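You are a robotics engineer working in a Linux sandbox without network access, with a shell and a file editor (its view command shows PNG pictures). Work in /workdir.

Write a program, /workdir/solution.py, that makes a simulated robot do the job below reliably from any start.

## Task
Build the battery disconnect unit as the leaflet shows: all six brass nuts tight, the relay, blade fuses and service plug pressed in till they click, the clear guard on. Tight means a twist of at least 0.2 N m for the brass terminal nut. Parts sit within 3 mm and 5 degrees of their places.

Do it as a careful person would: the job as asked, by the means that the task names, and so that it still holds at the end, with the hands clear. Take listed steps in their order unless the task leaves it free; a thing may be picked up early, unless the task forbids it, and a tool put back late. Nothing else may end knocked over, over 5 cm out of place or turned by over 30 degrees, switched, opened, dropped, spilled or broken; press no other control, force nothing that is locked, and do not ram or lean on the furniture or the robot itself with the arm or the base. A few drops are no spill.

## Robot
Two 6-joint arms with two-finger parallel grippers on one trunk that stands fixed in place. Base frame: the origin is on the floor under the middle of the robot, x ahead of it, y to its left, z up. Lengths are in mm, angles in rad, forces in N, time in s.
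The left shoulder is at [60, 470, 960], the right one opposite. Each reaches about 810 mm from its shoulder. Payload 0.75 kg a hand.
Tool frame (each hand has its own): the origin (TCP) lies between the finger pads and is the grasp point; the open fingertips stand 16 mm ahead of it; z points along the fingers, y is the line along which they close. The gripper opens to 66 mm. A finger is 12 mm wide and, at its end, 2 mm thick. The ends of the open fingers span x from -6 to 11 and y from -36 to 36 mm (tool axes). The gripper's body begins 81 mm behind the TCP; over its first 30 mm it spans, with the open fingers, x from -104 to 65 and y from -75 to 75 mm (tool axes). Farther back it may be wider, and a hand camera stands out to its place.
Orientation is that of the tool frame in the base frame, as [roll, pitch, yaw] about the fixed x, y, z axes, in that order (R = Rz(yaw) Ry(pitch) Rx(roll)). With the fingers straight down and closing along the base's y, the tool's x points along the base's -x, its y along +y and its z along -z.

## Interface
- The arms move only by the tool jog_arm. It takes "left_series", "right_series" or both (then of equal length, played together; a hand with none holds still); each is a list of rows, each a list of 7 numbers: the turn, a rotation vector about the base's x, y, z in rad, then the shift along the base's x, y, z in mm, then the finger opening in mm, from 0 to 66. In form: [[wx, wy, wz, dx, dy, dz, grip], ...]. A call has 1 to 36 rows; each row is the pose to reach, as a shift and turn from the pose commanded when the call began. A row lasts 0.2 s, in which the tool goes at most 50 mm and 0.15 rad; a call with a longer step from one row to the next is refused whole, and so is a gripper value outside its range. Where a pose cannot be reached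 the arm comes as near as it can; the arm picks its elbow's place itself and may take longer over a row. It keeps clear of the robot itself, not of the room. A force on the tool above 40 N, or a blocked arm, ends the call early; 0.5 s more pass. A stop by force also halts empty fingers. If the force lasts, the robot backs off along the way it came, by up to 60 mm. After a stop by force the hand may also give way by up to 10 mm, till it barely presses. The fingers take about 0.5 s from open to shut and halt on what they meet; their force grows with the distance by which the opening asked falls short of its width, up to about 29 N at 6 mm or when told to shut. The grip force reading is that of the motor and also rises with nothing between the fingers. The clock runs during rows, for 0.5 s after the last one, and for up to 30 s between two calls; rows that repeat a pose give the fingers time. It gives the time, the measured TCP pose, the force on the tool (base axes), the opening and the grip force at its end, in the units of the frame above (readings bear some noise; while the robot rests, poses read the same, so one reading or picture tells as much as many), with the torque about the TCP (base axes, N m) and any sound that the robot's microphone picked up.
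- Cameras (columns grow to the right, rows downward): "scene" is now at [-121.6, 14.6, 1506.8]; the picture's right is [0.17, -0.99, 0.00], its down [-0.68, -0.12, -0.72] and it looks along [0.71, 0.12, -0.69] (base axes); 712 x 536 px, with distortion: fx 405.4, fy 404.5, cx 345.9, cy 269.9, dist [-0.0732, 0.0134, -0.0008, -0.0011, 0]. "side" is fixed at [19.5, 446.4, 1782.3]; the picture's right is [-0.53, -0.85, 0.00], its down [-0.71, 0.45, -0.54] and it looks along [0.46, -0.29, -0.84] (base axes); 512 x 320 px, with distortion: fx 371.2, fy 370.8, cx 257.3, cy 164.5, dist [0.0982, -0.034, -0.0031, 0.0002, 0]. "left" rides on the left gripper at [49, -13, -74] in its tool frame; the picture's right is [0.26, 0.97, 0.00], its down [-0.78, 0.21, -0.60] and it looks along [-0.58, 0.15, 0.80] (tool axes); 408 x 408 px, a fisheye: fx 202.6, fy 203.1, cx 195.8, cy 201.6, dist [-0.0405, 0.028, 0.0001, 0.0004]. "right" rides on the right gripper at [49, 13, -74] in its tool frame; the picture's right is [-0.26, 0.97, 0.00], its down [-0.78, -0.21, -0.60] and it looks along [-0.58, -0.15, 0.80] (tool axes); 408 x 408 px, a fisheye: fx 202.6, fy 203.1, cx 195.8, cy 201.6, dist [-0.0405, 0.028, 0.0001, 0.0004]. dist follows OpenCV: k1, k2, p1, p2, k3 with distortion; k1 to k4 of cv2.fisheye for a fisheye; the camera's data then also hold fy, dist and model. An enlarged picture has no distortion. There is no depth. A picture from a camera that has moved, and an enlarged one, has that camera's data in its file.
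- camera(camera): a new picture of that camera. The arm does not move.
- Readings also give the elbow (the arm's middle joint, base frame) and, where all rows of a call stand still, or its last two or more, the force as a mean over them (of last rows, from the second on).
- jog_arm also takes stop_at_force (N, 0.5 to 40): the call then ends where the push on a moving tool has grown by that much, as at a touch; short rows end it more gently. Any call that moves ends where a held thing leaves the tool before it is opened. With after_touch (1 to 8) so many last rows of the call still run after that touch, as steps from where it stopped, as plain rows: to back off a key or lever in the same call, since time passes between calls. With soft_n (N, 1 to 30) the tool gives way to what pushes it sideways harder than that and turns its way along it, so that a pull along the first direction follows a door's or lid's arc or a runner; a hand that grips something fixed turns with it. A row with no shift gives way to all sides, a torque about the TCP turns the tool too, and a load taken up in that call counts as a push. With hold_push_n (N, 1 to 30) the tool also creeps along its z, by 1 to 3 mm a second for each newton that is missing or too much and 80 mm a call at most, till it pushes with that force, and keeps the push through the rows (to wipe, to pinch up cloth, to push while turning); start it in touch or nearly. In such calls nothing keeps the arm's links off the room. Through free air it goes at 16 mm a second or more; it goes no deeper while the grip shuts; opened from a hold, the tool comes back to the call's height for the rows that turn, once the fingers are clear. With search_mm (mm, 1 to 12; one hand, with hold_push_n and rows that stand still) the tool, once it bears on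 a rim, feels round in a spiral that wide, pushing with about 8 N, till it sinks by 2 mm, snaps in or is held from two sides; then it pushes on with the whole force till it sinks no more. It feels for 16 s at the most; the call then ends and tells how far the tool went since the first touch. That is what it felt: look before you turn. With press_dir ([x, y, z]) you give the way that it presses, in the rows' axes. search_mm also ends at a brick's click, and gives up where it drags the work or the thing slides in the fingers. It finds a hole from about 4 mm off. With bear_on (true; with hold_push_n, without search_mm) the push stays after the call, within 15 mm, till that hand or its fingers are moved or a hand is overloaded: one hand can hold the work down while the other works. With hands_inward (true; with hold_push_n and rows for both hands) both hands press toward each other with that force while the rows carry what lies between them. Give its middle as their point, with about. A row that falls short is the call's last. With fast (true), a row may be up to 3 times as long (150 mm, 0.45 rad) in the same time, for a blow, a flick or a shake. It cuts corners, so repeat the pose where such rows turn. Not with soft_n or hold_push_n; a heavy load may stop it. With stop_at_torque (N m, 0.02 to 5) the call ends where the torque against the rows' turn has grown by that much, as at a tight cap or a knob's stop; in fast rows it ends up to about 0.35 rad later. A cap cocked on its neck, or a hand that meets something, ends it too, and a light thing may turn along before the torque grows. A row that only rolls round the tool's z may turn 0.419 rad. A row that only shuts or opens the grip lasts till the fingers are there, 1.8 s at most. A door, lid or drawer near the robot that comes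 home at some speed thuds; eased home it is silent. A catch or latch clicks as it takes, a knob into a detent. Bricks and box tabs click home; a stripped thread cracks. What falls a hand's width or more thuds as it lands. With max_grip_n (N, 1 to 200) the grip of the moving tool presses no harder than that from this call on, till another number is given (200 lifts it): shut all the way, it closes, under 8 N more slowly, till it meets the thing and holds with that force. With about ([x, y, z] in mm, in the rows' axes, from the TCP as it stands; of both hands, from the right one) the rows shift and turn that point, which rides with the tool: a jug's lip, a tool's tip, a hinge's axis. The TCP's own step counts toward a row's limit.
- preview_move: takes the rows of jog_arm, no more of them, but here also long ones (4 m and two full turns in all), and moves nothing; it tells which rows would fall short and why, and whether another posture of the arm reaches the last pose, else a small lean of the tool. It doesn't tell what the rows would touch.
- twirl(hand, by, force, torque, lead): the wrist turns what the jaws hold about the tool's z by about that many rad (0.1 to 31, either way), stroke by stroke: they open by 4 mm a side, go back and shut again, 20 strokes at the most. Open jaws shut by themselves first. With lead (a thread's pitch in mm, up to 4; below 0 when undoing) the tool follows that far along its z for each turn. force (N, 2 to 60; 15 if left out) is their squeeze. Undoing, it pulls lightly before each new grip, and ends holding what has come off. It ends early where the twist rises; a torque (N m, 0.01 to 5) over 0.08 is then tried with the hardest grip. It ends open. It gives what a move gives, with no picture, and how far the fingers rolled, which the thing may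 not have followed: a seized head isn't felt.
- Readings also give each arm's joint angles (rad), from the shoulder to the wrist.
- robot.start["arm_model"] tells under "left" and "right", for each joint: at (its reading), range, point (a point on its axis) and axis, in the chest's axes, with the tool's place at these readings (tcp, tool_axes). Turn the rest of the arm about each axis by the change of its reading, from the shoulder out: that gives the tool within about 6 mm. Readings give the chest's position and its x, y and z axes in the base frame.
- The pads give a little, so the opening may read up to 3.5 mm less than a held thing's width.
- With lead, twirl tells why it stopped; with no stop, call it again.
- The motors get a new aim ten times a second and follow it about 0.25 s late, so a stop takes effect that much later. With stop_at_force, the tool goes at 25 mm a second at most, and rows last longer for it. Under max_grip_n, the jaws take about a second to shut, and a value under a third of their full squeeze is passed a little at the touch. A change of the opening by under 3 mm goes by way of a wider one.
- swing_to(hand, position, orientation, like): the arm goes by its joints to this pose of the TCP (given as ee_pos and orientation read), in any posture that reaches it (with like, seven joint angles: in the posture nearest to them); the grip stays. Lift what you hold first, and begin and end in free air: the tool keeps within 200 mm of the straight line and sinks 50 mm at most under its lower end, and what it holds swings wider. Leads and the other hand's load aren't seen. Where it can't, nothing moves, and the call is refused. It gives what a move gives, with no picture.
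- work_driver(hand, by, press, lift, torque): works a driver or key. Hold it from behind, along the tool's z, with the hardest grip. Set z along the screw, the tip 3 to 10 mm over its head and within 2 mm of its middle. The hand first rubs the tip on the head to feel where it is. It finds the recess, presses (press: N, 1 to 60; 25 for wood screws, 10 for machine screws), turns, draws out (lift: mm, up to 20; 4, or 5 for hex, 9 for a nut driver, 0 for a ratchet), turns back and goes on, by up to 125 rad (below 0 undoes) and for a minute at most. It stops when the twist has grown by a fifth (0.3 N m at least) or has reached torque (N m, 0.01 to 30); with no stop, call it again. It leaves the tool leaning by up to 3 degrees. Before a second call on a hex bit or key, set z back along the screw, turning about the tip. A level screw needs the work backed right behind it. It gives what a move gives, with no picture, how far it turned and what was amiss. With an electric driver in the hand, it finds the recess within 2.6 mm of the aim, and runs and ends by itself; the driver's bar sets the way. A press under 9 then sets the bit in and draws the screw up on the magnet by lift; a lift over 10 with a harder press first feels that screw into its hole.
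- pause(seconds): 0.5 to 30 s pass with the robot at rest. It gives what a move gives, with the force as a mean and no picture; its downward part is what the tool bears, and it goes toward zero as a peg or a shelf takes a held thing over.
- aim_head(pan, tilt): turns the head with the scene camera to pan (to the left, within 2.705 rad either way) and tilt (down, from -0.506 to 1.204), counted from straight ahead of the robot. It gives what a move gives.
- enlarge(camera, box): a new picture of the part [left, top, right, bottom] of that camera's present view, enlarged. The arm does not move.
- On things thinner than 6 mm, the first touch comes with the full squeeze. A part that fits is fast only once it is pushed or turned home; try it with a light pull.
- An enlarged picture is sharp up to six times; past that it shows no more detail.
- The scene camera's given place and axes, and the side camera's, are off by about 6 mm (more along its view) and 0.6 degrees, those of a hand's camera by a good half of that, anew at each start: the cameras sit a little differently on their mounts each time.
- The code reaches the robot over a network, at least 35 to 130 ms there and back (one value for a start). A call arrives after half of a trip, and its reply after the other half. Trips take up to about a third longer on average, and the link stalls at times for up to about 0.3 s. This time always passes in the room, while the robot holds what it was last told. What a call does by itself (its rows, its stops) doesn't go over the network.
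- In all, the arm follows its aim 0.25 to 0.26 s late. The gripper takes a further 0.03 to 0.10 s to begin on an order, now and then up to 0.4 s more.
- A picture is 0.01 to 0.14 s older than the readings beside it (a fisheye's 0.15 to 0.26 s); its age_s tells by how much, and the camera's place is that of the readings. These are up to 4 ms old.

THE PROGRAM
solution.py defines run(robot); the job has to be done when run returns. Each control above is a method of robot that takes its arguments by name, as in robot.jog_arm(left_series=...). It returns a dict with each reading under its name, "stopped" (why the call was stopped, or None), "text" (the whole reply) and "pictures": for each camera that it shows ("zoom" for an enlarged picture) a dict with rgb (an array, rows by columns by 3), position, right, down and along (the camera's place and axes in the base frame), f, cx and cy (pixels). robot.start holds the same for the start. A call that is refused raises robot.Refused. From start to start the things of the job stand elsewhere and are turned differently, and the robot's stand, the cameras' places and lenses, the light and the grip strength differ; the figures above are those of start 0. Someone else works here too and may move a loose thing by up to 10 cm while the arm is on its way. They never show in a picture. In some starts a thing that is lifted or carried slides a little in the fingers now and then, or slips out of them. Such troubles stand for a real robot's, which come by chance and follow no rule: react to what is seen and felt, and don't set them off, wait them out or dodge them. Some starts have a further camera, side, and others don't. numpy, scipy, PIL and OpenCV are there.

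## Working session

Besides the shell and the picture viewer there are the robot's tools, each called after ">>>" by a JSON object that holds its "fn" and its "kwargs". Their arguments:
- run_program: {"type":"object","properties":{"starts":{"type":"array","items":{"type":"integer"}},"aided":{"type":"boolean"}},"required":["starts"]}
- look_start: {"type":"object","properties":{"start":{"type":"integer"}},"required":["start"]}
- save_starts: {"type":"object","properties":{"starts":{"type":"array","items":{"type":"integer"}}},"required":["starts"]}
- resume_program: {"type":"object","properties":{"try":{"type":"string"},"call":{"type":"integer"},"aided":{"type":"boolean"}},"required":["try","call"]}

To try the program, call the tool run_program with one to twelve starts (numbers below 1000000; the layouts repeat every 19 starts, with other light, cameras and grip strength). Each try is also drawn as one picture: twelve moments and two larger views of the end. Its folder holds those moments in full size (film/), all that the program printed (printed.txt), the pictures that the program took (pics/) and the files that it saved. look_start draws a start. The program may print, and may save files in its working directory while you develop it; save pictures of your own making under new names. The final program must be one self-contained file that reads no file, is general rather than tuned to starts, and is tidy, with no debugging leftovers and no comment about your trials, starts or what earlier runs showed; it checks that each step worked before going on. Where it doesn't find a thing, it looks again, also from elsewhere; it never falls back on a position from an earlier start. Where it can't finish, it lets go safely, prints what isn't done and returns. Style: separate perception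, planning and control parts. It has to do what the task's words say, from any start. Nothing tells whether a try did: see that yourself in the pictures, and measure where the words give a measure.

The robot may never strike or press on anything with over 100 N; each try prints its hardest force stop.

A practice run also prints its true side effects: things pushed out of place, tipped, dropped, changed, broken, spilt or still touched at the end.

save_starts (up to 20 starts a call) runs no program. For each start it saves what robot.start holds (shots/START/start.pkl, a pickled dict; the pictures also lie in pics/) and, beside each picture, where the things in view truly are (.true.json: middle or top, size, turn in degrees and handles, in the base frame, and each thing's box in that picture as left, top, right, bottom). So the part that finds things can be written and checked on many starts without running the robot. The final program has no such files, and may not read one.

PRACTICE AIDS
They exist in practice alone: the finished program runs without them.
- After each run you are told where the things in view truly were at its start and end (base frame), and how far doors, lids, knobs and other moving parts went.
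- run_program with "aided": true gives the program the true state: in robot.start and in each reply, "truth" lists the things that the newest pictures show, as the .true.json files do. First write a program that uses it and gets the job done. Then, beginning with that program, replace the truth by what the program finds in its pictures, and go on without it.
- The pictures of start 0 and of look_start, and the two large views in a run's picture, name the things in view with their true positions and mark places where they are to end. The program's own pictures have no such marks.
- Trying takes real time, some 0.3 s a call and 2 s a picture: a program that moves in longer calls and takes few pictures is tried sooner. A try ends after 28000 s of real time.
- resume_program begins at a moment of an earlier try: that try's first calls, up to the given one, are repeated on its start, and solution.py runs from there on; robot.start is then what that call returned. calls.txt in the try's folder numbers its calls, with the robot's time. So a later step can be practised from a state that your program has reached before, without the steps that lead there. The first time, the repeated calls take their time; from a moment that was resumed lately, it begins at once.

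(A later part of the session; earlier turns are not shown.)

>>> {"fn": "run_program", "kwargs": {"starts": [22,24,25,27,28,29,31,32,35,36]}}

```text
start 22: the program ran to its end; ended at 1985 s after 1173 calls; force stops 0; side effects: none; picture: runs/043_start22/film.png
truly, at the start (base frame, mm): disconnect unit chassis middle [503.0, -25.0, 778.0], turned -90.0 degrees; contactor middle [531.0, -545.0, 765.0], turned 8.0 degrees; contactor middle [619.0, -373.0, 773.0], turned -65.0 degrees; main fuse middle [561.0, -238.0, 761.0], turned 20.0 degrees; current sensor middle [497.0, -373.0, 761.0], turned -70.0 degrees; barrier plate middle [469.0, 280.0, 780.0], turned -90.0 degrees; precharge resistor middle [303.0, -146.0, 749.0], turned -61.0 degrees; clear touch guard middle [604.0, 347.0, 794.0], turned 94.0 degrees; brass terminal nut middle [598.0, 146.0, 756.0], turned 90.0 degrees; brass terminal nut middle [397.0, 416.0, 756.0], turned 45.0 degrees; brass terminal nut middle [323.0, 75.0, 748.0], turned -105.0 degrees; brass terminal nut middle [313.0, 446.0, 748.0], turned 29.0 degrees; brass terminal nut middle [327.0, 298.0, 756.0], turned -26.0 degrees; brass terminal nut middle [312.0, 246.0, 749.0], turned 100.0 degrees; precharge relay middle [357.0, -39.0, 758.0], turned -113.0 degrees; yellow blade fuse middle [416.0, -489.0, 747.0], turned -93.0 degrees
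truly, at the end (base frame, mm): disconnect unit chassis middle [385.0, -27.0, 778.0], turned -89.0 degrees; contactor middle [387.0, -74.0, 781.0], turned 91.0 degrees; contactor middle [458.0, -73.0, 781.0], turned 91.0 degrees; main fuse middle [456.0, 22.0, 805.0], turned 92.0 degrees; current sensor middle [384.0, 22.0, 808.0], turned -89.0 degrees; barrier plate middle [422.0, -25.0, 788.0], turned 91.0 degrees; precharge resistor middle [308.0, 64.0, 765.0], turned 91.0 degrees; clear touch guard middle [422.0, -26.0, 803.0], turned 91.0 degrees; brass terminal nut middle [387.0, -122.0, 811.0], turned -7.0 degrees; brass terminal nut middle [455.0, 70.0, 814.0], turned 128.0 degrees; brass terminal nut middle [459.0, -120.0, 811.0], turned 11.0 degrees; brass terminal nut middle [383.0, 68.0, 814.0], turned 39.0 degrees; brass terminal nut middle [457.0, -25.0, 814.0], turned 163.0 degrees; brass terminal nut middle [385.0, -27.0, 814.0], turned -173.0 degrees; precharge relay middle [310.0, -2.0, 780.0], turned -88.0 degrees; yellow blade fuse middle [311.0, -42.0, 777.0], turned -88.0 degrees

start 24: the program ran to its end; ended at 2363 s after 1249 calls; force stops 0; side effects: none; picture: runs/043_start24/film.png
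truly, at the start (base frame, mm): disconnect unit chassis middle [553.0, -25.0, 778.0], turned -90.0 degrees; contactor middle [578.0, -536.0, 765.0], turned -145.0 degrees; contactor middle [653.0, -398.0, 773.0], turned -90.0 degrees; main fuse middle [741.0, -410.0, 753.0], turned -84.0 degrees; current sensor middle [398.0, -468.0, 759.0], turned -31.0 degrees; barrier plate middle [519.0, 280.0, 780.0], turned -90.0 degrees; precharge resistor middle [384.0, 20.0, 749.0], turned 146.0 degrees; clear touch guard middle [689.0, 342.0, 795.0], turned -6.0 degrees; brass terminal nut middle [362.0, 287.0, 749.0], turned 106.0 degrees; brass terminal nut middle [356.0, 87.0, 748.0], turned -146.0 degrees; brass terminal nut middle [376.0, 435.0, 752.0], turned 27.0 degrees; brass terminal nut middle [330.0, 160.0, 748.0], turned -45.0 degrees; brass terminal nut middle [467.0, 153.0, 756.0], turned 146.0 degrees; brass terminal nut middle [616.0, 224.0, 756.0], turned 64.0 degrees; precharge relay middle [651.0, -293.0, 766.0], turned -157.0 degrees; yellow blade fuse middle [546.0, -245.0, 752.0], turned -133.0 degrees
truly, at the end (base frame, mm): disconnect unit chassis middle [435.0, -26.0, 778.0], turned -90.0 degrees; contactor middle [436.0, -73.0, 781.0], turned -90.0 degrees; contactor middle [507.0, -73.0, 781.0], turned -90.0 degrees; main fuse middle [508.0, 22.0, 805.0], turned -90.0 degrees; current sensor middle [435.0, 22.0, 808.0], turned -90.0 degrees; barrier plate middle [471.0, -27.0, 788.0], turned -90.0 degrees; precharge resistor middle [359.0, 65.0, 765.0], turned -90.0 degrees; clear touch guard middle [472.0, -26.0, 803.0], turned -90.0 degrees; brass terminal nut middle [435.0, -26.0, 814.0], turned -137.0 degrees; brass terminal nut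 middle [507.0, -26.0, 814.0], turned -142.0 degrees; brass terminal nut middle [507.0, 69.0, 814.0], turned -171.0 degrees; brass terminal nut middle [435.0, -121.0, 811.0], turned -173.0 degrees; brass terminal nut middle [507.0, -121.0, 811.0], turned -72.0 degrees; brass terminal nut middle [435.0, 69.0, 814.0], turned 8.0 degrees; precharge relay middle [360.0, 0.0, 780.0], turned -90.0 degrees; yellow blade fuse middle [360.0, -40.0, 777.0], turned -90.0 degrees

start 25: the program ran to its end; ended at 1923 s after 1059 calls; force stops 0; side effects: none; picture: runs/043_start25/film.png
truly, at the start (base frame, mm): disconnect unit chassis middle [499.0, 23.0, 778.0], turned -94.0 degrees; contactor middle [603.0, -212.0, 773.0], turned -90.0 degrees; contactor middle [646.0, -371.0, 773.0], turned 105.0 degrees; main fuse middle [528.0, -212.0, 764.0], turned -90.0 degrees; current sensor middle [528.0, -348.0, 768.0], turned -90.0 degrees; barrier plate middle [469.0, 330.0, 780.0], turned -90.0 degrees; precharge resistor middle [381.0, -473.0, 749.0], turned 73.0 degrees; clear touch guard middle [627.0, 395.0, 794.0], turned -107.0 degrees; brass terminal nut middle [423.0, 211.0, 756.0], turned 89.0 degrees; brass terminal nut middle [405.0, 264.0, 756.0], turned -102.0 degrees; brass terminal nut middle [313.0, 220.0, 749.0], turned 1.0 degrees; brass terminal nut middle [299.0, 432.0, 748.0], turned 57.0 degrees; brass terminal nut middle [429.0, 340.0, 756.0], turned -108.0 degrees; brass terminal nut middle [341.0, 13.0, 748.0], turned -129.0 degrees; precharge relay middle [372.0, -310.0, 766.0], turned 173.0 degrees; yellow blade fuse middle [434.0, -195.0, 752.0], turned -20.0 degrees
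truly, at the end (base frame, mm): disconnect unit chassis middle [391.0, 23.0, 778.0], turned -95.0 degrees; contactor middle [386.0, -24.0, 781.0], turned -95.0 degrees; contactor middle [459.0, -30.0, 781.0], turned 85.0 degrees; main fuse middle [467.0, 63.0, 805.0], turned -95.0 degrees; current sensor middle [396.0, 71.0, 808.0], turned -95.0 degrees; barrier plate middle [427.0, 20.0, 788.0], turned -95.0 degrees; precharge resistor middle [325.0, 122.0, 765.0], turned 85.0 degrees; clear touch guard middle [427.0, 19.0, 803.0], turned 85.0 degrees; brass terminal nut middle [463.0, 17.0, 814.0], turned -32.0 degrees; brass terminal nut middle [391.0, 23.0, 814.0], turned -20.0 degrees; brass terminal nut middle [383.0, -71.0, 811.0], turned 99.0 degrees; brass terminal nut middle [400.0, 118.0, 814.0], turned -91.0 degrees; brass terminal nut middle [472.0, 112.0, 814.0], turned 116.0 degrees; brass terminal nut middle [455.0, -78.0, 811.0], turned 136.0 degrees; precharge relay middle [319.0, 56.0, 780.0], turned 85.0 degrees; yellow blade fuse middle [315.0, 16.0, 777.0], turned 85.0 degrees

start 27: the program ran to its end; ended at 789 s after 502 calls; force stops 56, the hardest at 40 N; side effects: none; picture: runs/043_start27/film.png
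truly, at the start (base frame, mm): disconnect unit chassis middle [577.0, 18.0, 778.0], turned -90.0 degrees; contactor middle [703.0, -212.0, 773.0], turned -90.0 degrees; contactor middle [768.0, -358.0, 770.0], turned -167.0 degrees; main fuse middle [558.0, -452.0, 753.0], turned -165.0 degrees; current sensor middle [628.0, -348.0, 768.0], turned -90.0 degrees; barrier plate middle [569.0, 330.0, 780.0], turned -90.0 degrees; precharge resistor middle [611.0, -208.0, 757.0], turned 141.0 degrees; clear touch guard middle [736.0, 348.0, 795.0], turned 169.0 degrees; brass terminal nut middle [406.0, 255.0, 748.0], turned 142.0 degrees; brass terminal nut middle [397.0, 132.0, 748.0], turned -120.0 degrees; brass terminal nut middle [522.0, 293.0, 756.0], turned 22.0 degrees; brass terminal nut middle [470.0, 194.0, 756.0], turned 19.0 degrees; brass terminal nut middle [424.0, 46.0, 748.0], turned -113.0 degrees; brass terminal nut middle [516.0, 484.0, 752.0], turned 7.0 degrees; precharge relay middle [510.0, -337.0, 766.0], turned 170.0 degrees; yellow blade fuse middle [465.0, -323.0, 752.0], turned -8.0 degrees
truly, at the end (base frame, mm): disconnect unit chassis middle [485.0, 15.0, 778.0], turned -88.0 degrees; contactor middle [703.0, -212.0, 773.0], turned -90.0 degrees; contactor middle [621.0, -502.0, 772.0], turned 71.0 degrees; main fuse middle [467.0, 285.0, 761.0], turned -120.0 degrees; current sensor middle [428.0, 524.0, 751.0], turned -120.0 degrees; barrier plate middle [569.0, 330.0, 780.0], turned -90.0 degrees; precharge resistor middle [508.0, 245.0, 757.0], turned -150.0 degrees; clear touch guard middle [736.0, 348.0, 795.0], turned 169.0 degrees; brass terminal nut middle [406.0, 255.0, 748.0], turned 142.0 degrees; brass terminal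 nut middle [486.0, 365.0, 756.0], turned -120.0 degrees; brass terminal nut middle [522.0, 293.0, 756.0], turned 22.0 degrees; brass terminal nut middle [470.0, 194.0, 756.0], turned 19.0 degrees; brass terminal nut middle [427.0, -475.0, 748.0], turned -45.0 degrees; brass terminal nut middle [516.0, 484.0, 752.0], turned 7.0 degrees; precharge relay middle [511.0, -336.0, 766.0], turned 158.0 degrees; yellow blade fuse middle [465.0, -323.0, 752.0], turned -8.0 degrees

start 28: the program ran to its end; ended at 2681 s after 1579 calls; force stops 0; side effects: none; picture: runs/043_start28/film.png
truly, at the start (base frame, mm): disconnect unit chassis middle [559.0, 37.0, 778.0], turned -89.0 degrees; contactor middle [653.0, -212.0, 773.0], turned -90.0 degrees; contactor middle [718.0, -348.0, 770.0], turned 87.0 degrees; main fuse middle [475.0, -220.0, 762.0], turned -120.0 degrees; current sensor middle [608.0, -409.0, 759.0], turned -2.0 degrees; barrier plate middle [519.0, 330.0, 780.0], turned -90.0 degrees; precharge resistor middle [382.0, -230.0, 757.0], turned -33.0 degrees; clear touch guard middle [695.0, 367.0, 795.0], turned 161.0 degrees; brass terminal nut middle [460.0, 254.0, 756.0], turned -147.0 degrees; brass terminal nut middle [375.0, 27.0, 748.0], turned -65.0 degrees; brass terminal nut middle [371.0, 176.0, 752.0], turned 46.0 degrees; brass terminal nut middle [453.0, 327.0, 756.0], turned 143.0 degrees; brass terminal nut middle [370.0, 132.0, 748.0], turned -178.0 degrees; brass terminal nut middle [354.0, 241.0, 748.0], turned -74.0 degrees; precharge relay middle [717.0, -229.0, 758.0], turned -23.0 degrees; yellow blade fuse middle [666.0, -328.0, 752.0], turned 162.0 degrees
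truly, at the end (base frame, mm): disconnect unit chassis middle [438.0, 37.0, 778.0], turned -89.0 degrees; contactor middle [510.0, -10.0, 781.0], turned -89.0 degrees; contactor middle [439.0, -10.0, 781.0], turned -89.0 degrees; main fuse middle [509.0, 86.0, 805.0], turned -89.0 degrees; current sensor middle [438.0, 84.0, 808.0], turned 91.0 degrees; barrier plate middle [473.0, 37.0, 788.0], turned -89.0 degrees; precharge resistor middle [362.0, 128.0, 765.0], turned -89.0 degrees; clear touch guard middle [473.0, 37.0, 803.0], turned 91.0 degrees; brass terminal nut middle [511.0, -57.0, 811.0], turned -137.0 degrees; brass terminal nut middle [439.0, -58.0, 811.0], turned -107.0 degrees; brass terminal nut middle [509.0, 133.0, 814.0], turned -108.0 degrees; brass terminal nut middle [510.0, 38.0, 814.0], turned -29.0 degrees; brass terminal nut middle [437.0, 132.0, 814.0], turned 100.0 degrees; brass terminal nut middle [438.0, 37.0, 814.0], turned 10.0 degrees; precharge relay middle [362.0, 62.0, 780.0], turned 91.0 degrees; yellow blade fuse middle [363.0, 22.0, 777.0], turned -89.0 degrees

start 29: the program ran to its end; ended at 3388 s after 1861 calls; force stops 44, the hardest at 40 N; side effects: none; picture: runs/043_start29/film.png
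truly, at the start (base frame, mm): disconnect unit chassis middle [550.0, 98.0, 778.0], turned 176.0 degrees; contactor middle [729.0, -299.0, 765.0], turned 78.0 degrees; contactor middle [659.0, -339.0, 773.0], turned -87.0 degrees; main fuse middle [603.0, -49.0, 753.0], turned -160.0 degrees; current sensor middle [578.0, -298.0, 768.0], turned -90.0 degrees; barrier plate middle [519.0, 380.0, 780.0], turned -90.0 degrees; precharge resistor middle [458.0, -61.0, 749.0], turned -11.0 degrees; clear touch guard middle [626.0, 380.0, 795.0], turned -90.0 degrees; brass terminal nut middle [374.0, 297.0, 756.0], turned -169.0 degrees; brass terminal nut middle [363.0, 433.0, 749.0], turned -146.0 degrees; brass terminal nut middle [539.0, 542.0, 748.0], turned -14.0 degrees; brass terminal nut middle [483.0, 407.0, 756.0], turned -21.0 degrees; brass terminal nut middle [473.0, 306.0, 756.0], turned -79.0 degrees; brass terminal nut middle [370.0, -38.0, 748.0], turned 169.0 degrees; precharge relay middle [488.0, -388.0, 758.0], turned 118.0 degrees; yellow blade fuse middle [434.0, -141.0, 766.0], turned -134.0 degrees
truly, at the end (base frame, mm): disconnect unit chassis middle [468.0, 95.0, 778.0], turned 173.0 degrees; contactor middle [412.0, 30.0, 781.0], turned 173.0 degrees; contactor middle [421.0, 101.0, 781.0], turned 173.0 degrees; main fuse middle [508.0, 18.0, 805.0], turned -7.0 degrees; current sensor middle [515.0, 89.0, 808.0], turned -7.0 degrees; barrier plate middle [464.0, 59.0, 788.0], turned -7.0 degrees; precharge resistor middle [569.0, 158.0, 765.0], turned 173.0 degrees; clear touch guard middle [464.0, 59.0, 803.0], turned -7.0 degrees; brass terminal nut middle [365.0, 35.0, 811.0], turned 96.0 degrees; brass terminal nut middle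 [374.0, 106.0, 811.0], turned 32.0 degrees; brass terminal nut middle [563.0, 84.0, 814.0], turned 25.0 degrees; brass terminal nut middle [468.0, 95.0, 814.0], turned -85.0 degrees; brass terminal nut middle [554.0, 12.0, 814.0], turned -56.0 degrees; brass terminal nut middle [460.0, 23.0, 814.0], turned 71.0 degrees; precharge relay middle [503.0, 166.0, 780.0], turned -7.0 degrees; yellow blade fuse middle [463.0, 171.0, 778.0], turned 173.0 degrees

start 31: the program ran to its end; ended at 1636 s after 1068 calls; force stops 0; side effects: none; picture: runs/043_start31/film.png
truly, at the start (base frame, mm): disconnect unit chassis middle [503.0, 75.0, 778.0], turned -90.0 degrees; contactor middle [570.0, -128.0, 773.0], turned 13.0 degrees; contactor middle [579.0, -351.0, 773.0], turned -63.0 degrees; main fuse middle [701.0, -247.0, 753.0], turned 176.0 degrees; current sensor middle [311.0, -190.0, 756.0], turned -84.0 degrees; barrier plate middle [469.0, 380.0, 780.0], turned -90.0 degrees; precharge resistor middle [393.0, -398.0, 753.0], turned -127.0 degrees; clear touch guard middle [598.0, 462.0, 795.0], turned 77.0 degrees; brass terminal nut middle [410.0, 359.0, 756.0], turned 86.0 degrees; brass terminal nut middle [357.0, 444.0, 756.0], turned -34.0 degrees; brass terminal nut middle [447.0, 530.0, 749.0], turned -109.0 degrees; brass terminal nut middle [333.0, 498.0, 756.0], turned -135.0 degrees; brass terminal nut middle [294.0, 372.0, 748.0], turned -75.0 degrees; brass terminal nut middle [353.0, 181.0, 748.0], turned 47.0 degrees; precharge relay middle [305.0, -286.0, 758.0], turned 167.0 degrees; yellow blade fuse middle [478.0, -413.0, 744.0], turned 54.0 degrees
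truly, at the end (base frame, mm): disconnect unit chassis middle [383.0, 76.0, 778.0], turned -90.0 degrees; contactor middle [382.0, 28.0, 781.0], turned 90.0 degrees; contactor middle [455.0, 28.0, 781.0], turned -91.0 degrees; main fuse middle [455.0, 122.0, 805.0], turned 89.0 degrees; current sensor middle [384.0, 123.0, 808.0], turned -90.0 degrees; barrier plate middle [469.0, 380.0, 780.0], turned -90.0 degrees; precharge resistor middle [527.0, 295.0, 757.0], turned -165.0 degrees; clear touch guard middle [598.0, 462.0, 795.0], turned 77.0 degrees; brass terminal nut middle [455.0, 75.0, 814.0], turned 63.0 degrees; brass terminal nut middle [387.0, 295.0, 756.0], turned -45.0 degrees; brass terminal nut middle [455.0, 170.0, 814.0], turned 68.0 degrees; brass terminal nut middle [383.0, 171.0, 822.0], turned -47.0 degrees; brass terminal nut middle [408.0, 355.0, 756.0], turned 91.0 degrees; brass terminal nut middle [454.0, -20.0, 811.0], turned 125.0 degrees; precharge relay middle [305.0, -286.0, 758.0], turned 167.0 degrees; yellow blade fuse middle [478.0, -413.0, 744.0], turned 54.0 degrees

start 32: the program ran to its end; ended at 2061 s after 1105 calls; force stops 1, the hardest at 40 N; side effects: none; picture: runs/043_start32/film.png
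truly, at the start (base frame, mm): disconnect unit chassis middle [503.0, -25.0, 778.0], turned -90.0 degrees; contactor middle [603.0, -262.0, 773.0], turned -90.0 degrees; contactor middle [539.0, -404.0, 773.0], turned 43.0 degrees; main fuse middle [700.0, -295.0, 753.0], turned -2.0 degrees; current sensor middle [331.0, -408.0, 759.0], turned -90.0 degrees; barrier plate middle [469.0, 280.0, 780.0], turned -90.0 degrees; precharge resistor middle [476.0, -287.0, 757.0], turned 115.0 degrees; clear touch guard middle [576.0, 280.0, 795.0], turned -90.0 degrees; brass terminal nut middle [339.0, 96.0, 748.0], turned -48.0 degrees; brass terminal nut middle [293.0, 212.0, 748.0], turned -55.0 degrees; brass terminal nut middle [350.0, 288.0, 756.0], turned -149.0 degrees; brass terminal nut middle [415.0, 186.0, 756.0], turned 174.0 degrees; brass terminal nut middle [317.0, -26.0, 748.0], turned 122.0 degrees; brass terminal nut middle [416.0, 412.0, 756.0], turned -22.0 degrees; precharge relay middle [435.0, -487.0, 758.0], turned -141.0 degrees; yellow blade fuse middle [367.0, -135.0, 744.0], turned 158.0 degrees
truly, at the end (base frame, mm): disconnect unit chassis middle [388.0, -24.0, 778.0], turned -87.0 degrees; contactor middle [462.0, -69.0, 781.0], turned -88.0 degrees; contactor middle [390.0, -72.0, 781.0], turned -87.0 degrees; main fuse middle [459.0, 26.0, 805.0], turned 93.0 degrees; current sensor middle [386.0, 23.0, 808.0], turned -88.0 degrees; barrier plate middle [424.0, -23.0, 788.0], turned -87.0 degrees; precharge resistor middle [310.0, 65.0, 765.0], turned -87.0 degrees; clear touch guard middle [424.0, -23.0, 803.0], turned -88.0 degrees; brass terminal nut middle [460.0, -21.0, 814.0], turned 67.0 degrees; brass terminal nut middle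 [388.0, -24.0, 814.0], turned -59.0 degrees; brass terminal nut middle [384.0, 71.0, 814.0], turned 8.0 degrees; brass terminal nut middle [464.0, -116.0, 811.0], turned 93.0 degrees; brass terminal nut middle [392.0, -119.0, 811.0], turned -22.0 degrees; brass terminal nut middle [456.0, 74.0, 814.0], turned -33.0 degrees; precharge relay middle [312.0, -1.0, 780.0], turned -88.0 degrees; yellow blade fuse middle [314.0, -41.0, 777.0], turned -87.0 degrees

start 35: the program ran to its end; ended at 3224 s after 1809 calls; force stops 0; side effects: du plug on the floor; picture: runs/043_start35/film.png
truly, at the start (base frame, mm): disconnect unit chassis middle [503.0, 75.0, 778.0], turned -90.0 degrees; contactor middle [698.0, -263.0, 765.0], turned -35.0 degrees; contactor middle [368.0, -428.0, 765.0], turned 18.0 degrees; main fuse middle [574.0, -253.0, 761.0], turned 91.0 degrees; current sensor middle [528.0, -298.0, 768.0], turned -90.0 degrees; barrier plate middle [469.0, 380.0, 780.0], turned -90.0 degrees; precharge resistor middle [366.0, -189.0, 757.0], turned -45.0 degrees; clear touch guard middle [576.0, 380.0, 795.0], turned -90.0 degrees; brass terminal nut middle [353.0, 401.0, 756.0], turned -140.0 degrees; brass terminal nut middle [355.0, 191.0, 748.0], turned 30.0 degrees; brass terminal nut middle [391.0, 582.0, 748.0], turned 109.0 degrees; brass terminal nut middle [304.0, 308.0, 748.0], turned 46.0 degrees; brass terminal nut middle [426.0, 243.0, 756.0], turned 139.0 degrees; brass terminal nut middle [298.0, 154.0, 748.0], turned 46.0 degrees; precharge relay middle [561.0, -392.0, 758.0], turned 29.0 degrees; yellow blade fuse middle [403.0, -319.0, 759.0], turned 158.0 degrees
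truly, at the end (base frame, mm): disconnect unit chassis middle [384.0, 77.0, 778.0], turned -91.0 degrees; contactor middle [456.0, 28.0, 781.0], turned 90.0 degrees; contactor middle [384.0, 31.0, 781.0], turned -91.0 degrees; main fuse middle [458.0, 123.0, 805.0], turned 89.0 degrees; current sensor middle [385.0, 126.0, 808.0], turned -91.0 degrees; barrier plate middle [420.0, 77.0, 788.0], turned -91.0 degrees; precharge resistor middle [310.0, 170.0, 765.0], turned 89.0 degrees; clear touch guard middle [576.0, 380.0, 795.0], turned -90.0 degrees; brass terminal nut middle [386.0, 172.0, 814.0], turned 15.0 degrees; brass terminal nut middle [383.0, -18.0, 811.0], turned -25.0 degrees; brass terminal nut middle [458.0, 171.0, 814.0], turned 110.0 degrees; brass terminal nut middle [384.0, 77.0, 814.0], turned -156.0 degrees; brass terminal nut middle [455.0, -19.0, 811.0], turned 96.0 degrees; brass terminal nut middle [456.0, 76.0, 814.0], turned 7.0 degrees; precharge relay middle [310.0, 105.0, 780.0], turned 89.0 degrees; yellow blade fuse middle [309.0, 65.0, 777.0], turned 89.0 degrees

start 36: the program ran to its end; ended at 2687 s after 1405 calls; force stops 7, the hardest at 40 N; side effects: none; picture: runs/043_start36/film.png
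truly, at the start (base frame, mm): disconnect unit chassis middle [603.0, -25.0, 778.0], turned -90.0 degrees; contactor middle [703.0, -262.0, 773.0], turned -90.0 degrees; contactor middle [778.0, -374.0, 765.0], turned 71.0 degrees; main fuse middle [566.0, -239.0, 761.0], turned -51.0 degrees; current sensor middle [678.0, -493.0, 751.0], turned -175.0 degrees; barrier plate middle [569.0, 280.0, 780.0], turned -90.0 degrees; precharge resistor middle [465.0, -127.0, 749.0], turned 83.0 degrees; clear touch guard middle [693.0, 372.0, 795.0], turned -101.0 degrees; brass terminal nut middle [392.0, 262.0, 748.0], turned 102.0 degrees; brass terminal nut middle [479.0, 485.0, 748.0], turned 59.0 degrees; brass terminal nut middle [408.0, 184.0, 748.0], turned -154.0 degrees; brass terminal nut middle [423.0, 17.0, 748.0], turned 0.0 degrees; brass terminal nut middle [459.0, 322.0, 756.0], turned 159.0 degrees; brass terminal nut middle [521.0, 305.0, 756.0], turned -150.0 degrees; precharge relay middle [427.0, -389.0, 766.0], turned -172.0 degrees; yellow blade fuse middle [585.0, -428.0, 764.0], turned -26.0 degrees
truly, at the end (base frame, mm): disconnect unit chassis middle [482.0, -28.0, 778.0], turned -90.0 degrees; contactor middle [482.0, -75.0, 781.0], turned -90.0 degrees; contactor middle [554.0, -75.0, 781.0], turned 90.0 degrees; main fuse middle [555.0, 19.0, 805.0], turned -91.0 degrees; current sensor middle [483.0, 20.0, 808.0], turned -91.0 degrees; barrier plate middle [518.0, -28.0, 788.0], turned -90.0 degrees; precharge resistor middle [408.0, 65.0, 765.0], turned 90.0 degrees; clear touch guard middle [519.0, -29.0, 803.0], turned 90.0 degrees; brass terminal nut middle [482.0, -28.0, 814.0], turned 167.0 degrees; brass terminal nut middle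 [555.0, 66.0, 814.0], turned 102.0 degrees; brass terminal nut middle [481.0, -123.0, 811.0], turned 94.0 degrees; brass terminal nut middle [553.0, -124.0, 811.0], turned 140.0 degrees; brass terminal nut middle [483.0, 67.0, 814.0], turned -146.0 degrees; brass terminal nut middle [554.0, -29.0, 814.0], turned 67.0 degrees; precharge relay middle [408.0, -2.0, 780.0], turned 89.0 degrees; yellow blade fuse middle [407.0, -42.0, 777.0], turned -90.0 degrees
```

```bash
cd /workdir; cat tmp/lg.sh; for s in 22 24 25 27 28 29 31 32 35 36; do echo "== $s"; grep -E "Trouble|Giving|Not done|is built|CRASH|rss" runs/043_start$s/printed.txt | cut -c1-170 | uniq -c | head -24; done
```

```text
#!/bin/bash
# usage: lg.sh RUN [starts]  -> troubles with their step
r=$1; shift
for d in $(if [ $# -gt 0 ]; then for s in $@; do echo runs/${r}_start$s; done; else ls -d runs/${r}_start*; fi); do echo "## $d"; awk '/\] ==/{step=$0; shown=0} /^Trouble|^Giving|^Not done|^The disc|^rss|CRASH|Error|did not fit|   ! .*(limit|left the|thud|block|crack)/{ if(!shown){print step; shown=1}; getline nx; if ($0 ~ /^Trouble/) print "  ",substr($0,10,90),substr(nx,1,index(nx,"]")); else {print "  ",substr($0,1,130); if (nx ~ /^Trouble|^Not done|^rss/) print "  ",substr(nx,1,130)} }' $d/printed.txt; done
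== 22
      1 Trouble: the blue blade fuse slipped from the right hand.
      1 Trouble: the nut is not where it was.
      1 Trouble: the barrier plate is not in the hand as it should be.
      1 Trouble: the barrier plate slipped from the left hand.
      1 The disconnect unit is built.
      1 rss 397 cpu 123
== 24
      1 Trouble: the resistor slipped from the left hand.
      1 The disconnect unit is built.
      1 rss 411 cpu 118
== 25
      1 Trouble: the left hand did not get to where it was sent.
      1 The disconnect unit is built.
      1 rss 370 cpu 105
== 27
      1 Trouble: the nut is not where it was.
      1 Trouble: the right hand did not get to where it was sent.
      1 Trouble: the right arm was stopped: stopped in row 6 (right hand): the force on the tool passed its limit at 40 N (the readings are from after the stop); the commanded po
      4 Trouble: the right hand did not get to where it was sent.
      1 Trouble: the right arm was stopped: stopped in row 18 (right hand): the force on the tool passed its limit at 40 N (the readings are from after the stop); the commanded p
      1 Trouble: the right arm was stopped: stopped in row 3 (right hand): the force on the tool passed its limit at 40 N (the readings are from after the stop); the commanded po
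      1 Giving up: the step failed again and again.
      1 Not done: back contactor, front contactor, main fuse, current sensor, back left nut, back left nut tight, back middle nut, back middle nut tight, back right nut, back rig
      1 rss 540 cpu 87
== 28
      1 Trouble: the main fuse is not where it was.
      1 Trouble: there is no way to get the back contactor into its place.
      1 Trouble: the relay has to be taken anew, to go in a quarter turn round.
      2 Trouble: the resistor did not go in.
      1 The disconnect unit is built.
      1 rss 362 cpu 185
== 29
      1 Trouble: the right arm was stopped: stopped in row 5 (right hand): the force on the tool passed its limit at 40 N (the readings are from after the stop); the commanded po
      2 Trouble: the right arm was stopped: stopped in row 4 (right hand): the force on the tool passed its limit at 40 N (the readings are from after the stop); the commanded po
      1 Trouble: the right hand did not get to where it was sent.
      1 Trouble: the right arm was stopped: stopped in row 4 (right hand): the force on the tool passed its limit at 40 N (the readings are from after the stop); the commanded po
      1 Trouble: the front right nut does not sit in its place.
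      1 Trouble: the yellow blade fuse is not in the hand as it should be.
      1 The disconnect unit is built.
      1 rss 406 cpu 210
== 31
      1 Trouble: the nut slipped from the left hand.
      1 Trouble: the main fuse is not where it was.
      1 Trouble: the left hand did not get to where it was sent.
      1 Trouble: the nut slipped from the left hand.
      4 Trouble: the left hand did not get to where it was sent.
      1 Trouble: the front left nut did not go in.
      1 Trouble: the left hand did not get to where it was sent.
      1 Giving up: the step failed again and again.
      1 Not done: front left nut, front left nut tight, front middle nut, front middle nut tight, front right nut, front right nut tight, barrier plate, relay, resistor, yellow b
      1 rss 477 cpu 137
== 32
      1 The disconnect unit is built.
      1 rss 399 cpu 96
== 35
      1 Trouble: the blue blade fuse is not where it was.
      1 Trouble: the fingers did not close on the green blade fuse.
      2 Trouble: no green blade fuse is to be found.
      2 Trouble: the green blade fuse is not where it was.
      3 Trouble: no green blade fuse is to be found.
      1 Giving up: the step failed again and again.
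      1 Not done: green blade fuse, blue blade fuse, guard, service plug.
      1 rss 536 cpu 280
== 36
      1 Trouble: the contactor is not where it was.
      1 Trouble: no clear way for the left arm.
      1 The disconnect unit is built.
      1 rss 460 cpu 123
```

```bash
cd /workdir; awk '/== front left nut/{p=1} p' runs/043_start31/printed.txt | cut -c1-230 | head -120
```

```text
[718 1267s c101 f90] == front left nut
   chassis q 0.57 [-0.07 -0.39 -0.11]
[719 1267s c101 f91] plan 0.0 (True, 'left')
[723 1277s c102 f92] take nut left off 0.9 0.8 tilt 1 up 0.0
   at grasp [-0.09 -0.02 -0.7   0.16  0.25  0.11] width 26.2 26.8 25.9
   held q 0.61 [ 0.54 -0.34 -0.74  0.5   0.37  0.61]
   held q 0.48 [ 0.13  0.11  0.34 -0.67  0.31  4.88]
   aim [-0.41  0.48 -0.73  0.17 -0.09  0.47] [-0.44  0.48 -0.75]
   enter 0 9.8 [ 0.21  0.07  8.52  0.12 -0.08 -0.12] [-1.8  1.8 12. ]
   enter 1 9.8 [ 0.39 -0.22  9.59 -0.11 -0.11  0.11] [ 0.6 -3.1 17.1]
   enter 2 9.8 [ 0.39 -0.24  9.52  0.1  -0.03  0.11] [ 1.8 -1.5 15.7]
   enter 3 9.8 [ 0.4  -0.27  9.61 -0.01 -0.06 -0.29] [-2.9  1.5 16.5]
   enter 4 9.8 [ 0.41 -0.37  9.61  0.01 -0.12 -0.  ] [ 1.4 -2.5 15.7]
   enter 5 9.8 [ 0.47 -0.34  9.72  0.08  0.02  0.05] [-1.2  3.  16.3]
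   miss glide seat [ 3.05 -0.58 14.09 -0.78 -0.92  0.06] q [ 0.74  0.48  1.65  0.04  1.06 -2.08] dq [ -3.35 -28.32  -5.96  -1.21  13.28  -1.48] way [ 1. -1. -1. -1.  1.  1.] F [  2.1  -3.3 -25.9]
Trouble: the left hand did not get to where it was sent.
[741 1314s c103 f95] trouble
   ! 742 jog_arm None stopped in row 5 (left hand): the held thing left the tool; the commanded pose is now the measured one
Trouble: the nut slipped from the left hand.
[744 1317s c103 f95] trouble
   chassis q 0.53 [-1.31  0.85  0.59]
   chassis q 0.56 [-0.05  0.08 -0.01]
[771 1336s c108 f99] plan 0.4 (True, 'left')
[774 1343s c109 f100] take nut left off 0.7 0.7 tilt 0 up 0.0
   at grasp [-0.77  0.88 -1.15 -0.22  0.01  0.14] width 25.1 26.8 26.7
   held q 0.55 [ 0.49 -0.35 -0.74  0.81  0.07 -5.71]
   held q 0.60 [ 0.38 -0.08 -0.63  0.02  0.49 -2.85]
   miss glide aim [-1.39  2.38 -9.13  0.66  0.74  0.38] q [0.72 0.45 1.66 0.03 1.05 1.86] dq [-1.9  17.96  4.59  0.15 -5.18  4.66] way [ 1.  1. -1. -1. -1. -1.] F [-11.7  12.2  13.2]
   miss aim seat [-1.39  2.38 -9.13  0.66  0.74  0.38] q [0.72 0.45 1.66 0.03 1.05 1.86] dq [-1.9  17.96  4.59  0.15 -5.18  4.66] way [ 1.  1. -1. -1. -1. -1.] F [-11.7  12.2  13.2]
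Trouble: the left hand did not get to where it was sent.
[783 1355s c109 f102] trouble
   held q 0.58 [-0.34 -0.05  0.31  0.2  -1.04  1.19]
   held q 0.57 [-0.27  0.11  0.38  0.05  0.39 -0.81]
   left q 0.59 [-0.3  -0.03  0.21 -0.13  0.63 -0.01]
   chassis q 0.56 [ 0.09 -0.11 -0.  ]
   chassis q 0.56 [-0.1  0.1  0. ]
[816 1371s c113 f108] plan 0.5 (True, 'left')
[819 1379s c114 f109] take nut left off 0.1 1.4 tilt 1 up 0.0
   at grasp [ 0.47 -0.66 -0.4  -0.07 -0.06  0.14] width 24.6 26.8 25.7
   held q 0.55 [-0.3  -0.33 -0.61  0.82  0.23  4.55]
   held q 0.62 [ 0.05 -0.11 -0.27  0.11 -0.48  1.06]
   miss glide aim [-2.55  2.36 -8.39  0.49  0.74 -0.09] q [0.72 0.45 1.65 0.04 1.05 2.1 ] dq [-1.12 13.16 10.01  2.76 -7.75 -4.25] way [-1.  1.  1.  1. -1.  1.] F [ 5.  -5.9 20.3]
   miss aim seat [-2.55  2.36 -8.39  0.49  0.74 -0.09] q [0.72 0.45 1.65 0.04 1.05 2.1 ] dq [-1.12 13.16 10.01  2.76 -7.75 -4.25] way [-1.  1.  1.  1. -1.  1.] F [ 5.  -5.9 20.3]
Trouble: the left hand did not get to where it was sent.
[828 1391s c114 f111] trouble
   held q 0.59 [-0.12 -0.05 -0.4   0.36  0.13  1.46]
   held q 0.57 [-0.43  0.16  0.52 -0.58 -0.44  0.18]
   left q 0.54 [ 0.02  0.31 -1.01 -0.61 -0.37  0.8 ]
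   chassis q 0.56 [ 0.1  -0.11 -0.  ]
   chassis q 0.56 [-0.09  0.11  0.  ]
[861 1406s c118 f117] plan 0.4 (True, 'left')
[864 1413s c119 f118] take nut left off 1.1 1.9 tilt 1 up 0.0
   at grasp [-0.5  -1.57  0.23 -0.18 -0.12  0.11] width 24.4 26.8 26.3
   held q 0.55 [-0.42 -0.35 -0.44  0.91 -0.82 -6.05]
   held q 0.60 [ 0.27 -0.03 -0.41 -0.26  0.21 -1.77]
   miss glide aim [-1.8   2.01 -8.77  0.8   0.77 -0.06] q [0.71 0.44 1.66 0.04 1.04 1.86] dq [ 0.01 18.19  2.77 -1.65 -1.65 -0.28] way [ 1.  1.  1. -1. -1. -1.] F [ 3.4 -2.2 20.4]
   miss aim seat [-1.8   2.01 -8.77  0.8   0.77 -0.06] q [0.71 0.44 1.66 0.04 1.04 1.86] dq [ 0.01 18.19  2.77 -1.65 -1.65 -0.28] way [ 1.  1.  1. -1. -1. -1.] F [ 3.4 -2.2 20.4]
Trouble: the left hand did not get to where it was sent.
[872 1428s c119 f120] trouble
   held q 0.58 [-0.27 -0.05  0.15  0.1  -0.77  0.18]
   held q 0.59 [-0.23  0.2   0.36 -0.71  0.27 -0.22]
   left q 0.59 [-0.06 -0.11  0.1  -0.4   0.37  0.25]
   chassis q 0.56 [ 0.09 -0.11 -0.  ]
   chassis q 0.56 [-0.1   0.11  0.01]
[905 1444s c123 f126] plan 0.4 (True, 'left')
[908 1452s c123 f127] take nut left off 0.4 0.7 tilt 1 up 0.0
   at grasp [-0.44  0.23 -0.52  0.   -0.02  0.32] width 24.2 26.8 26.2
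   held q 0.53 [-0.16 -0.16  0.4  -0.7  -0.19  6.29]
   held q 0.60 [ 0.57 -0.05 -0.79  0.85  0.5   2.57]
   miss glide aim [-2.54  2.46 -8.89  0.72  1.    0.31] q [0.73 0.44 1.67 0.02 1.03 2.17] dq [-1.32 17.18  4.98  2.87 -0.79  2.51] way [ 1.  1. -1. -1. -1.  1.] F [-12.1  11.4  11.1]
   miss aim seat [-2.54  2.46 -8.89  0.72  1.    0.31] q [0.73 0.44 1.67 0.02 1.03 2.17] dq [-1.32 17.18  4.98  2.87 -0.79  2.51] way [ 1.  1. -1. -1. -1.  1.] F [-12.1  11.4  11.1]
Trouble: the left hand did not get to where it was sent.
[917 1463s c124 f129] trouble
   held q 0.62 [-0.04 -0.08  0.01  0.14 -0.13  0.58]
   held q 0.55 [-0.75  0.16  1.05 -0.99 -0.27 -0.09]
   left q 0.57 [ 0.13 -0.36  0.77 -0.3  -0.31  0.33]
   chassis q 0.56 [ 0.09 -0.11 -0.  ]
   chassis q 0.56 [-0.1   0.12  0.01]
[950 1478s c128 f135] plan 0.4 (True, 'left')
[953 1487s c128 f136] take nut left off 0.7 1.1 tilt 1 up 0.0
   at grasp [-0.24 -0.75  0.91 -0.09  0.03 -0.26] width 24.2 26.8 25.9
   held q 0.55 [ 0.12 -0.53 -0.78  1.54 -0.28 -4.96]
   held q 0.59 [ 0.3  -0.19 -0.26  0.41  0.13 -1.01]
   miss glide aim [-1.51  1.39 -8.73  0.54  0.57 -0.34] q [0.72 0.46 1.64 0.05 1.08 1.9 ] dq [ 0.22 16.69  5.09 -0.57 -7.99 -5.63] way [ 1.  1.  1.  1. -1. -1.] F [ 3.4 -2.2 18.7]
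   miss aim seat [-1.51  1.39 -8.73  0.54  0.57 -0.34] q [0.72 0.46 1.64 0.05 1.08 1.9 ] dq [ 0.22 16.69  5.09 -0.57 -7.99 -5.63] way [ 1.  1.  1.  1. -1. -1.] F [ 3.4 -2.2 18.7]
   aim [ 0.41 -0.43 -0.23  0.03  0.08 -0.2 ] [ 0.26 -0.18 -0.89]
   enter 0 9.8 [ 3.52  3.75 22.96  1.31 -1.31 -0.21] [-0.2  2.3 24.9]
   enter 1 9.8 [ 3.4   3.46 22.76  1.33 -1.26 -0.21] [-6.2  4.3 24.2]
   enter 2 9.8 [ 3.24  3.35 22.75  1.27 -1.12 -0.15] [-6.   8.  23.3]
   enter 3 9.8 [ 4.5   3.84 20.34  1.27 -1.24 -0.27] [-1.9  2.  23.3]
   enter 4 9.8 [ 3.74  3.22 19.12  1.16 -1.08 -0.11] [-1.1 -0.8 21.9]
   enter 5 9.8 [ 3.16  2.05 16.89  0.94 -0.87  0.05] [-0.2  2.9 18.8]
   held q 0.59 [-0.37  0.16 -7.62  0.36 -0.04 -0.63]
   miss glide aim [-0.6   1.68 -8.34  0.65  0.62 -0.15] q [0.72 0.47 1.64 0.05 1.06 1.88] dq [-1.29 18.89 -0.21 -1.47 -2.94 -3.18] way [-1.  1.  1.  1. -1. -1.] F [ 1.6 -3.4 18.5]
   miss aim seat [-0.6   1.68 -8.34  0.65  0.62 -0.15] q [0.72 0.47 1.64 0.05 1.06 1.88] dq [-1.29 18.89 -0.21 -1.47 -2.94 -3.18] way [-1.  1.  1.  1. -1. -1.] F [ 1.6 -3.4 18.5]
   aim [-0.   -0.02 -0.53 -0.12  0.04 -0.02] [-0.06  0.25 -1.34]
   enter 0 9.8 [ 2.04  1.16 23.38  0.67 -1.07 -0.07] [-1.3  0.5 35.7]
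   enter 1 9.8 [ 2.08  1.1  23.5   0.82 -1.14  0.05] [-13.1  10.8  29.7]
   enter 2 9.8 [ 2.07  1.06 23.51  1.   -1.03  0.11] [-1.4  3.3 33. ]
   enter 3 9.8 [ 3.28  2.23 23.7   0.92 -0.74 -0.4 ] [-2.4  3.8 34.4]
   enter 4 9.8 [ 3.24  2.18 23.73  1.14 -1.27 -0.  ] [ 0.7 -0.1 32.5]
   enter 5 9.8 [ 3.26  2.23 23.73  1.25 -0.89  0.06] [-1.8  3.8 32.3]
   held q 0.60 [ 0.22  0.07 -1.11 -0.31 -0.72 -0.38]
   miss glide aim [-0.77  1.06 -8.64  0.19  0.53 -0.08] q [0.71 0.47 1.65 0.06 1.05 1.86] dq [ -2.25  16.56   5.09   4.5  -12.35  -6.33] way [-1.  1.  1.  1. -1. -1.] F [ 5.3 -3.6 20.3]
   miss aim seat [-0.77  1.06 -8.64  0.19  0.53 -0.08] q [0.71 0.47 1.65 0.06 1.05 1.86] dq [ -2.25  16.56   5.09   4.5  -12.35  -6.33] way [-1.  1.  1.  1. -1. -1.] F [ 5.3 -3.6 20.3]
   aim [ 0.32 -0.18 -0.36  0.    0.21  0.03] [ 0.23  0.11 -1.17]
   enter 0 9.8 [ 1.17  1.01 23.68  0.41 -0.89 -0.25] [-6.5  4.4 34.3]
   enter 1 9.8 [ 1.17  1.04 23.68  0.49 -0.87 -0.07] [-4.   5.6 36.5]
   enter 2 9.8 [ 1.13  0.95 23.72  0.9  -0.93 -0.01] [ 2.1  0.2 35.6]
   enter 3 9.8 [ 1.31  1.13 23.7   0.78 -0.51 -0.12] [-3.   3.1 36.9]
   enter 4 9.8 [ 1.36  1.   23.71  0.76 -1.11 -0.18] [ 1.3  0.2 34.8]
   enter 5 9.8 [ 1.44  1.15 23.71  0.86 -0.6  -0.24] [ 0.2  3.9 35.4]
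   held q 0.61 [ 0.29  0.05 -0.8   0.02 -0.43 -0.17]
   miss glide aim [-0.95  0.49 -8.63  0.3   0.62 -0.07] q [0.71 0.46 1.66 0.07 1.05 1.85] dq [-0.8  18.7   1.37  3.9  -8.28 -4.47] way [-1.  1.  1.  1. -1. -1.] F [ 5.  -3.6 20.1]
   miss aim seat [-0.95  0.49 -8.63  0.3   0.62 -0.07] q [0.71 0.46 1.66 0.07 1.05 1.85] dq [-0.8  18.7   1.37  3.9  -8.28 -4.47] way [-1.  1.  1.  1. -1. -1.] F [ 5.  -3.6 20.1]
   aim [ 0.24 -0.16 -0.47  0.3  -0.09  0.11] [ 0.19 -0.07 -1.07]
   enter 0 9.8 [ 0.55  1.21 23.81  0.47 -0.88  0.13] [-1.1  1.9 36.2]
   enter 1 9.8 [ 0.65  1.2  23.84  0.79 -0.71  0.02] [-2.1  4.7 36.7]
   enter 2 9.8 [ 0.62  1.15 23.95  0.94 -0.53  0.08] [-2.2  3.8 33. ]
   enter 3 9.8 [ 0.88  1.21 23.81  0.48 -0.56 -0.21] [-6.   7.6 34.8]
```

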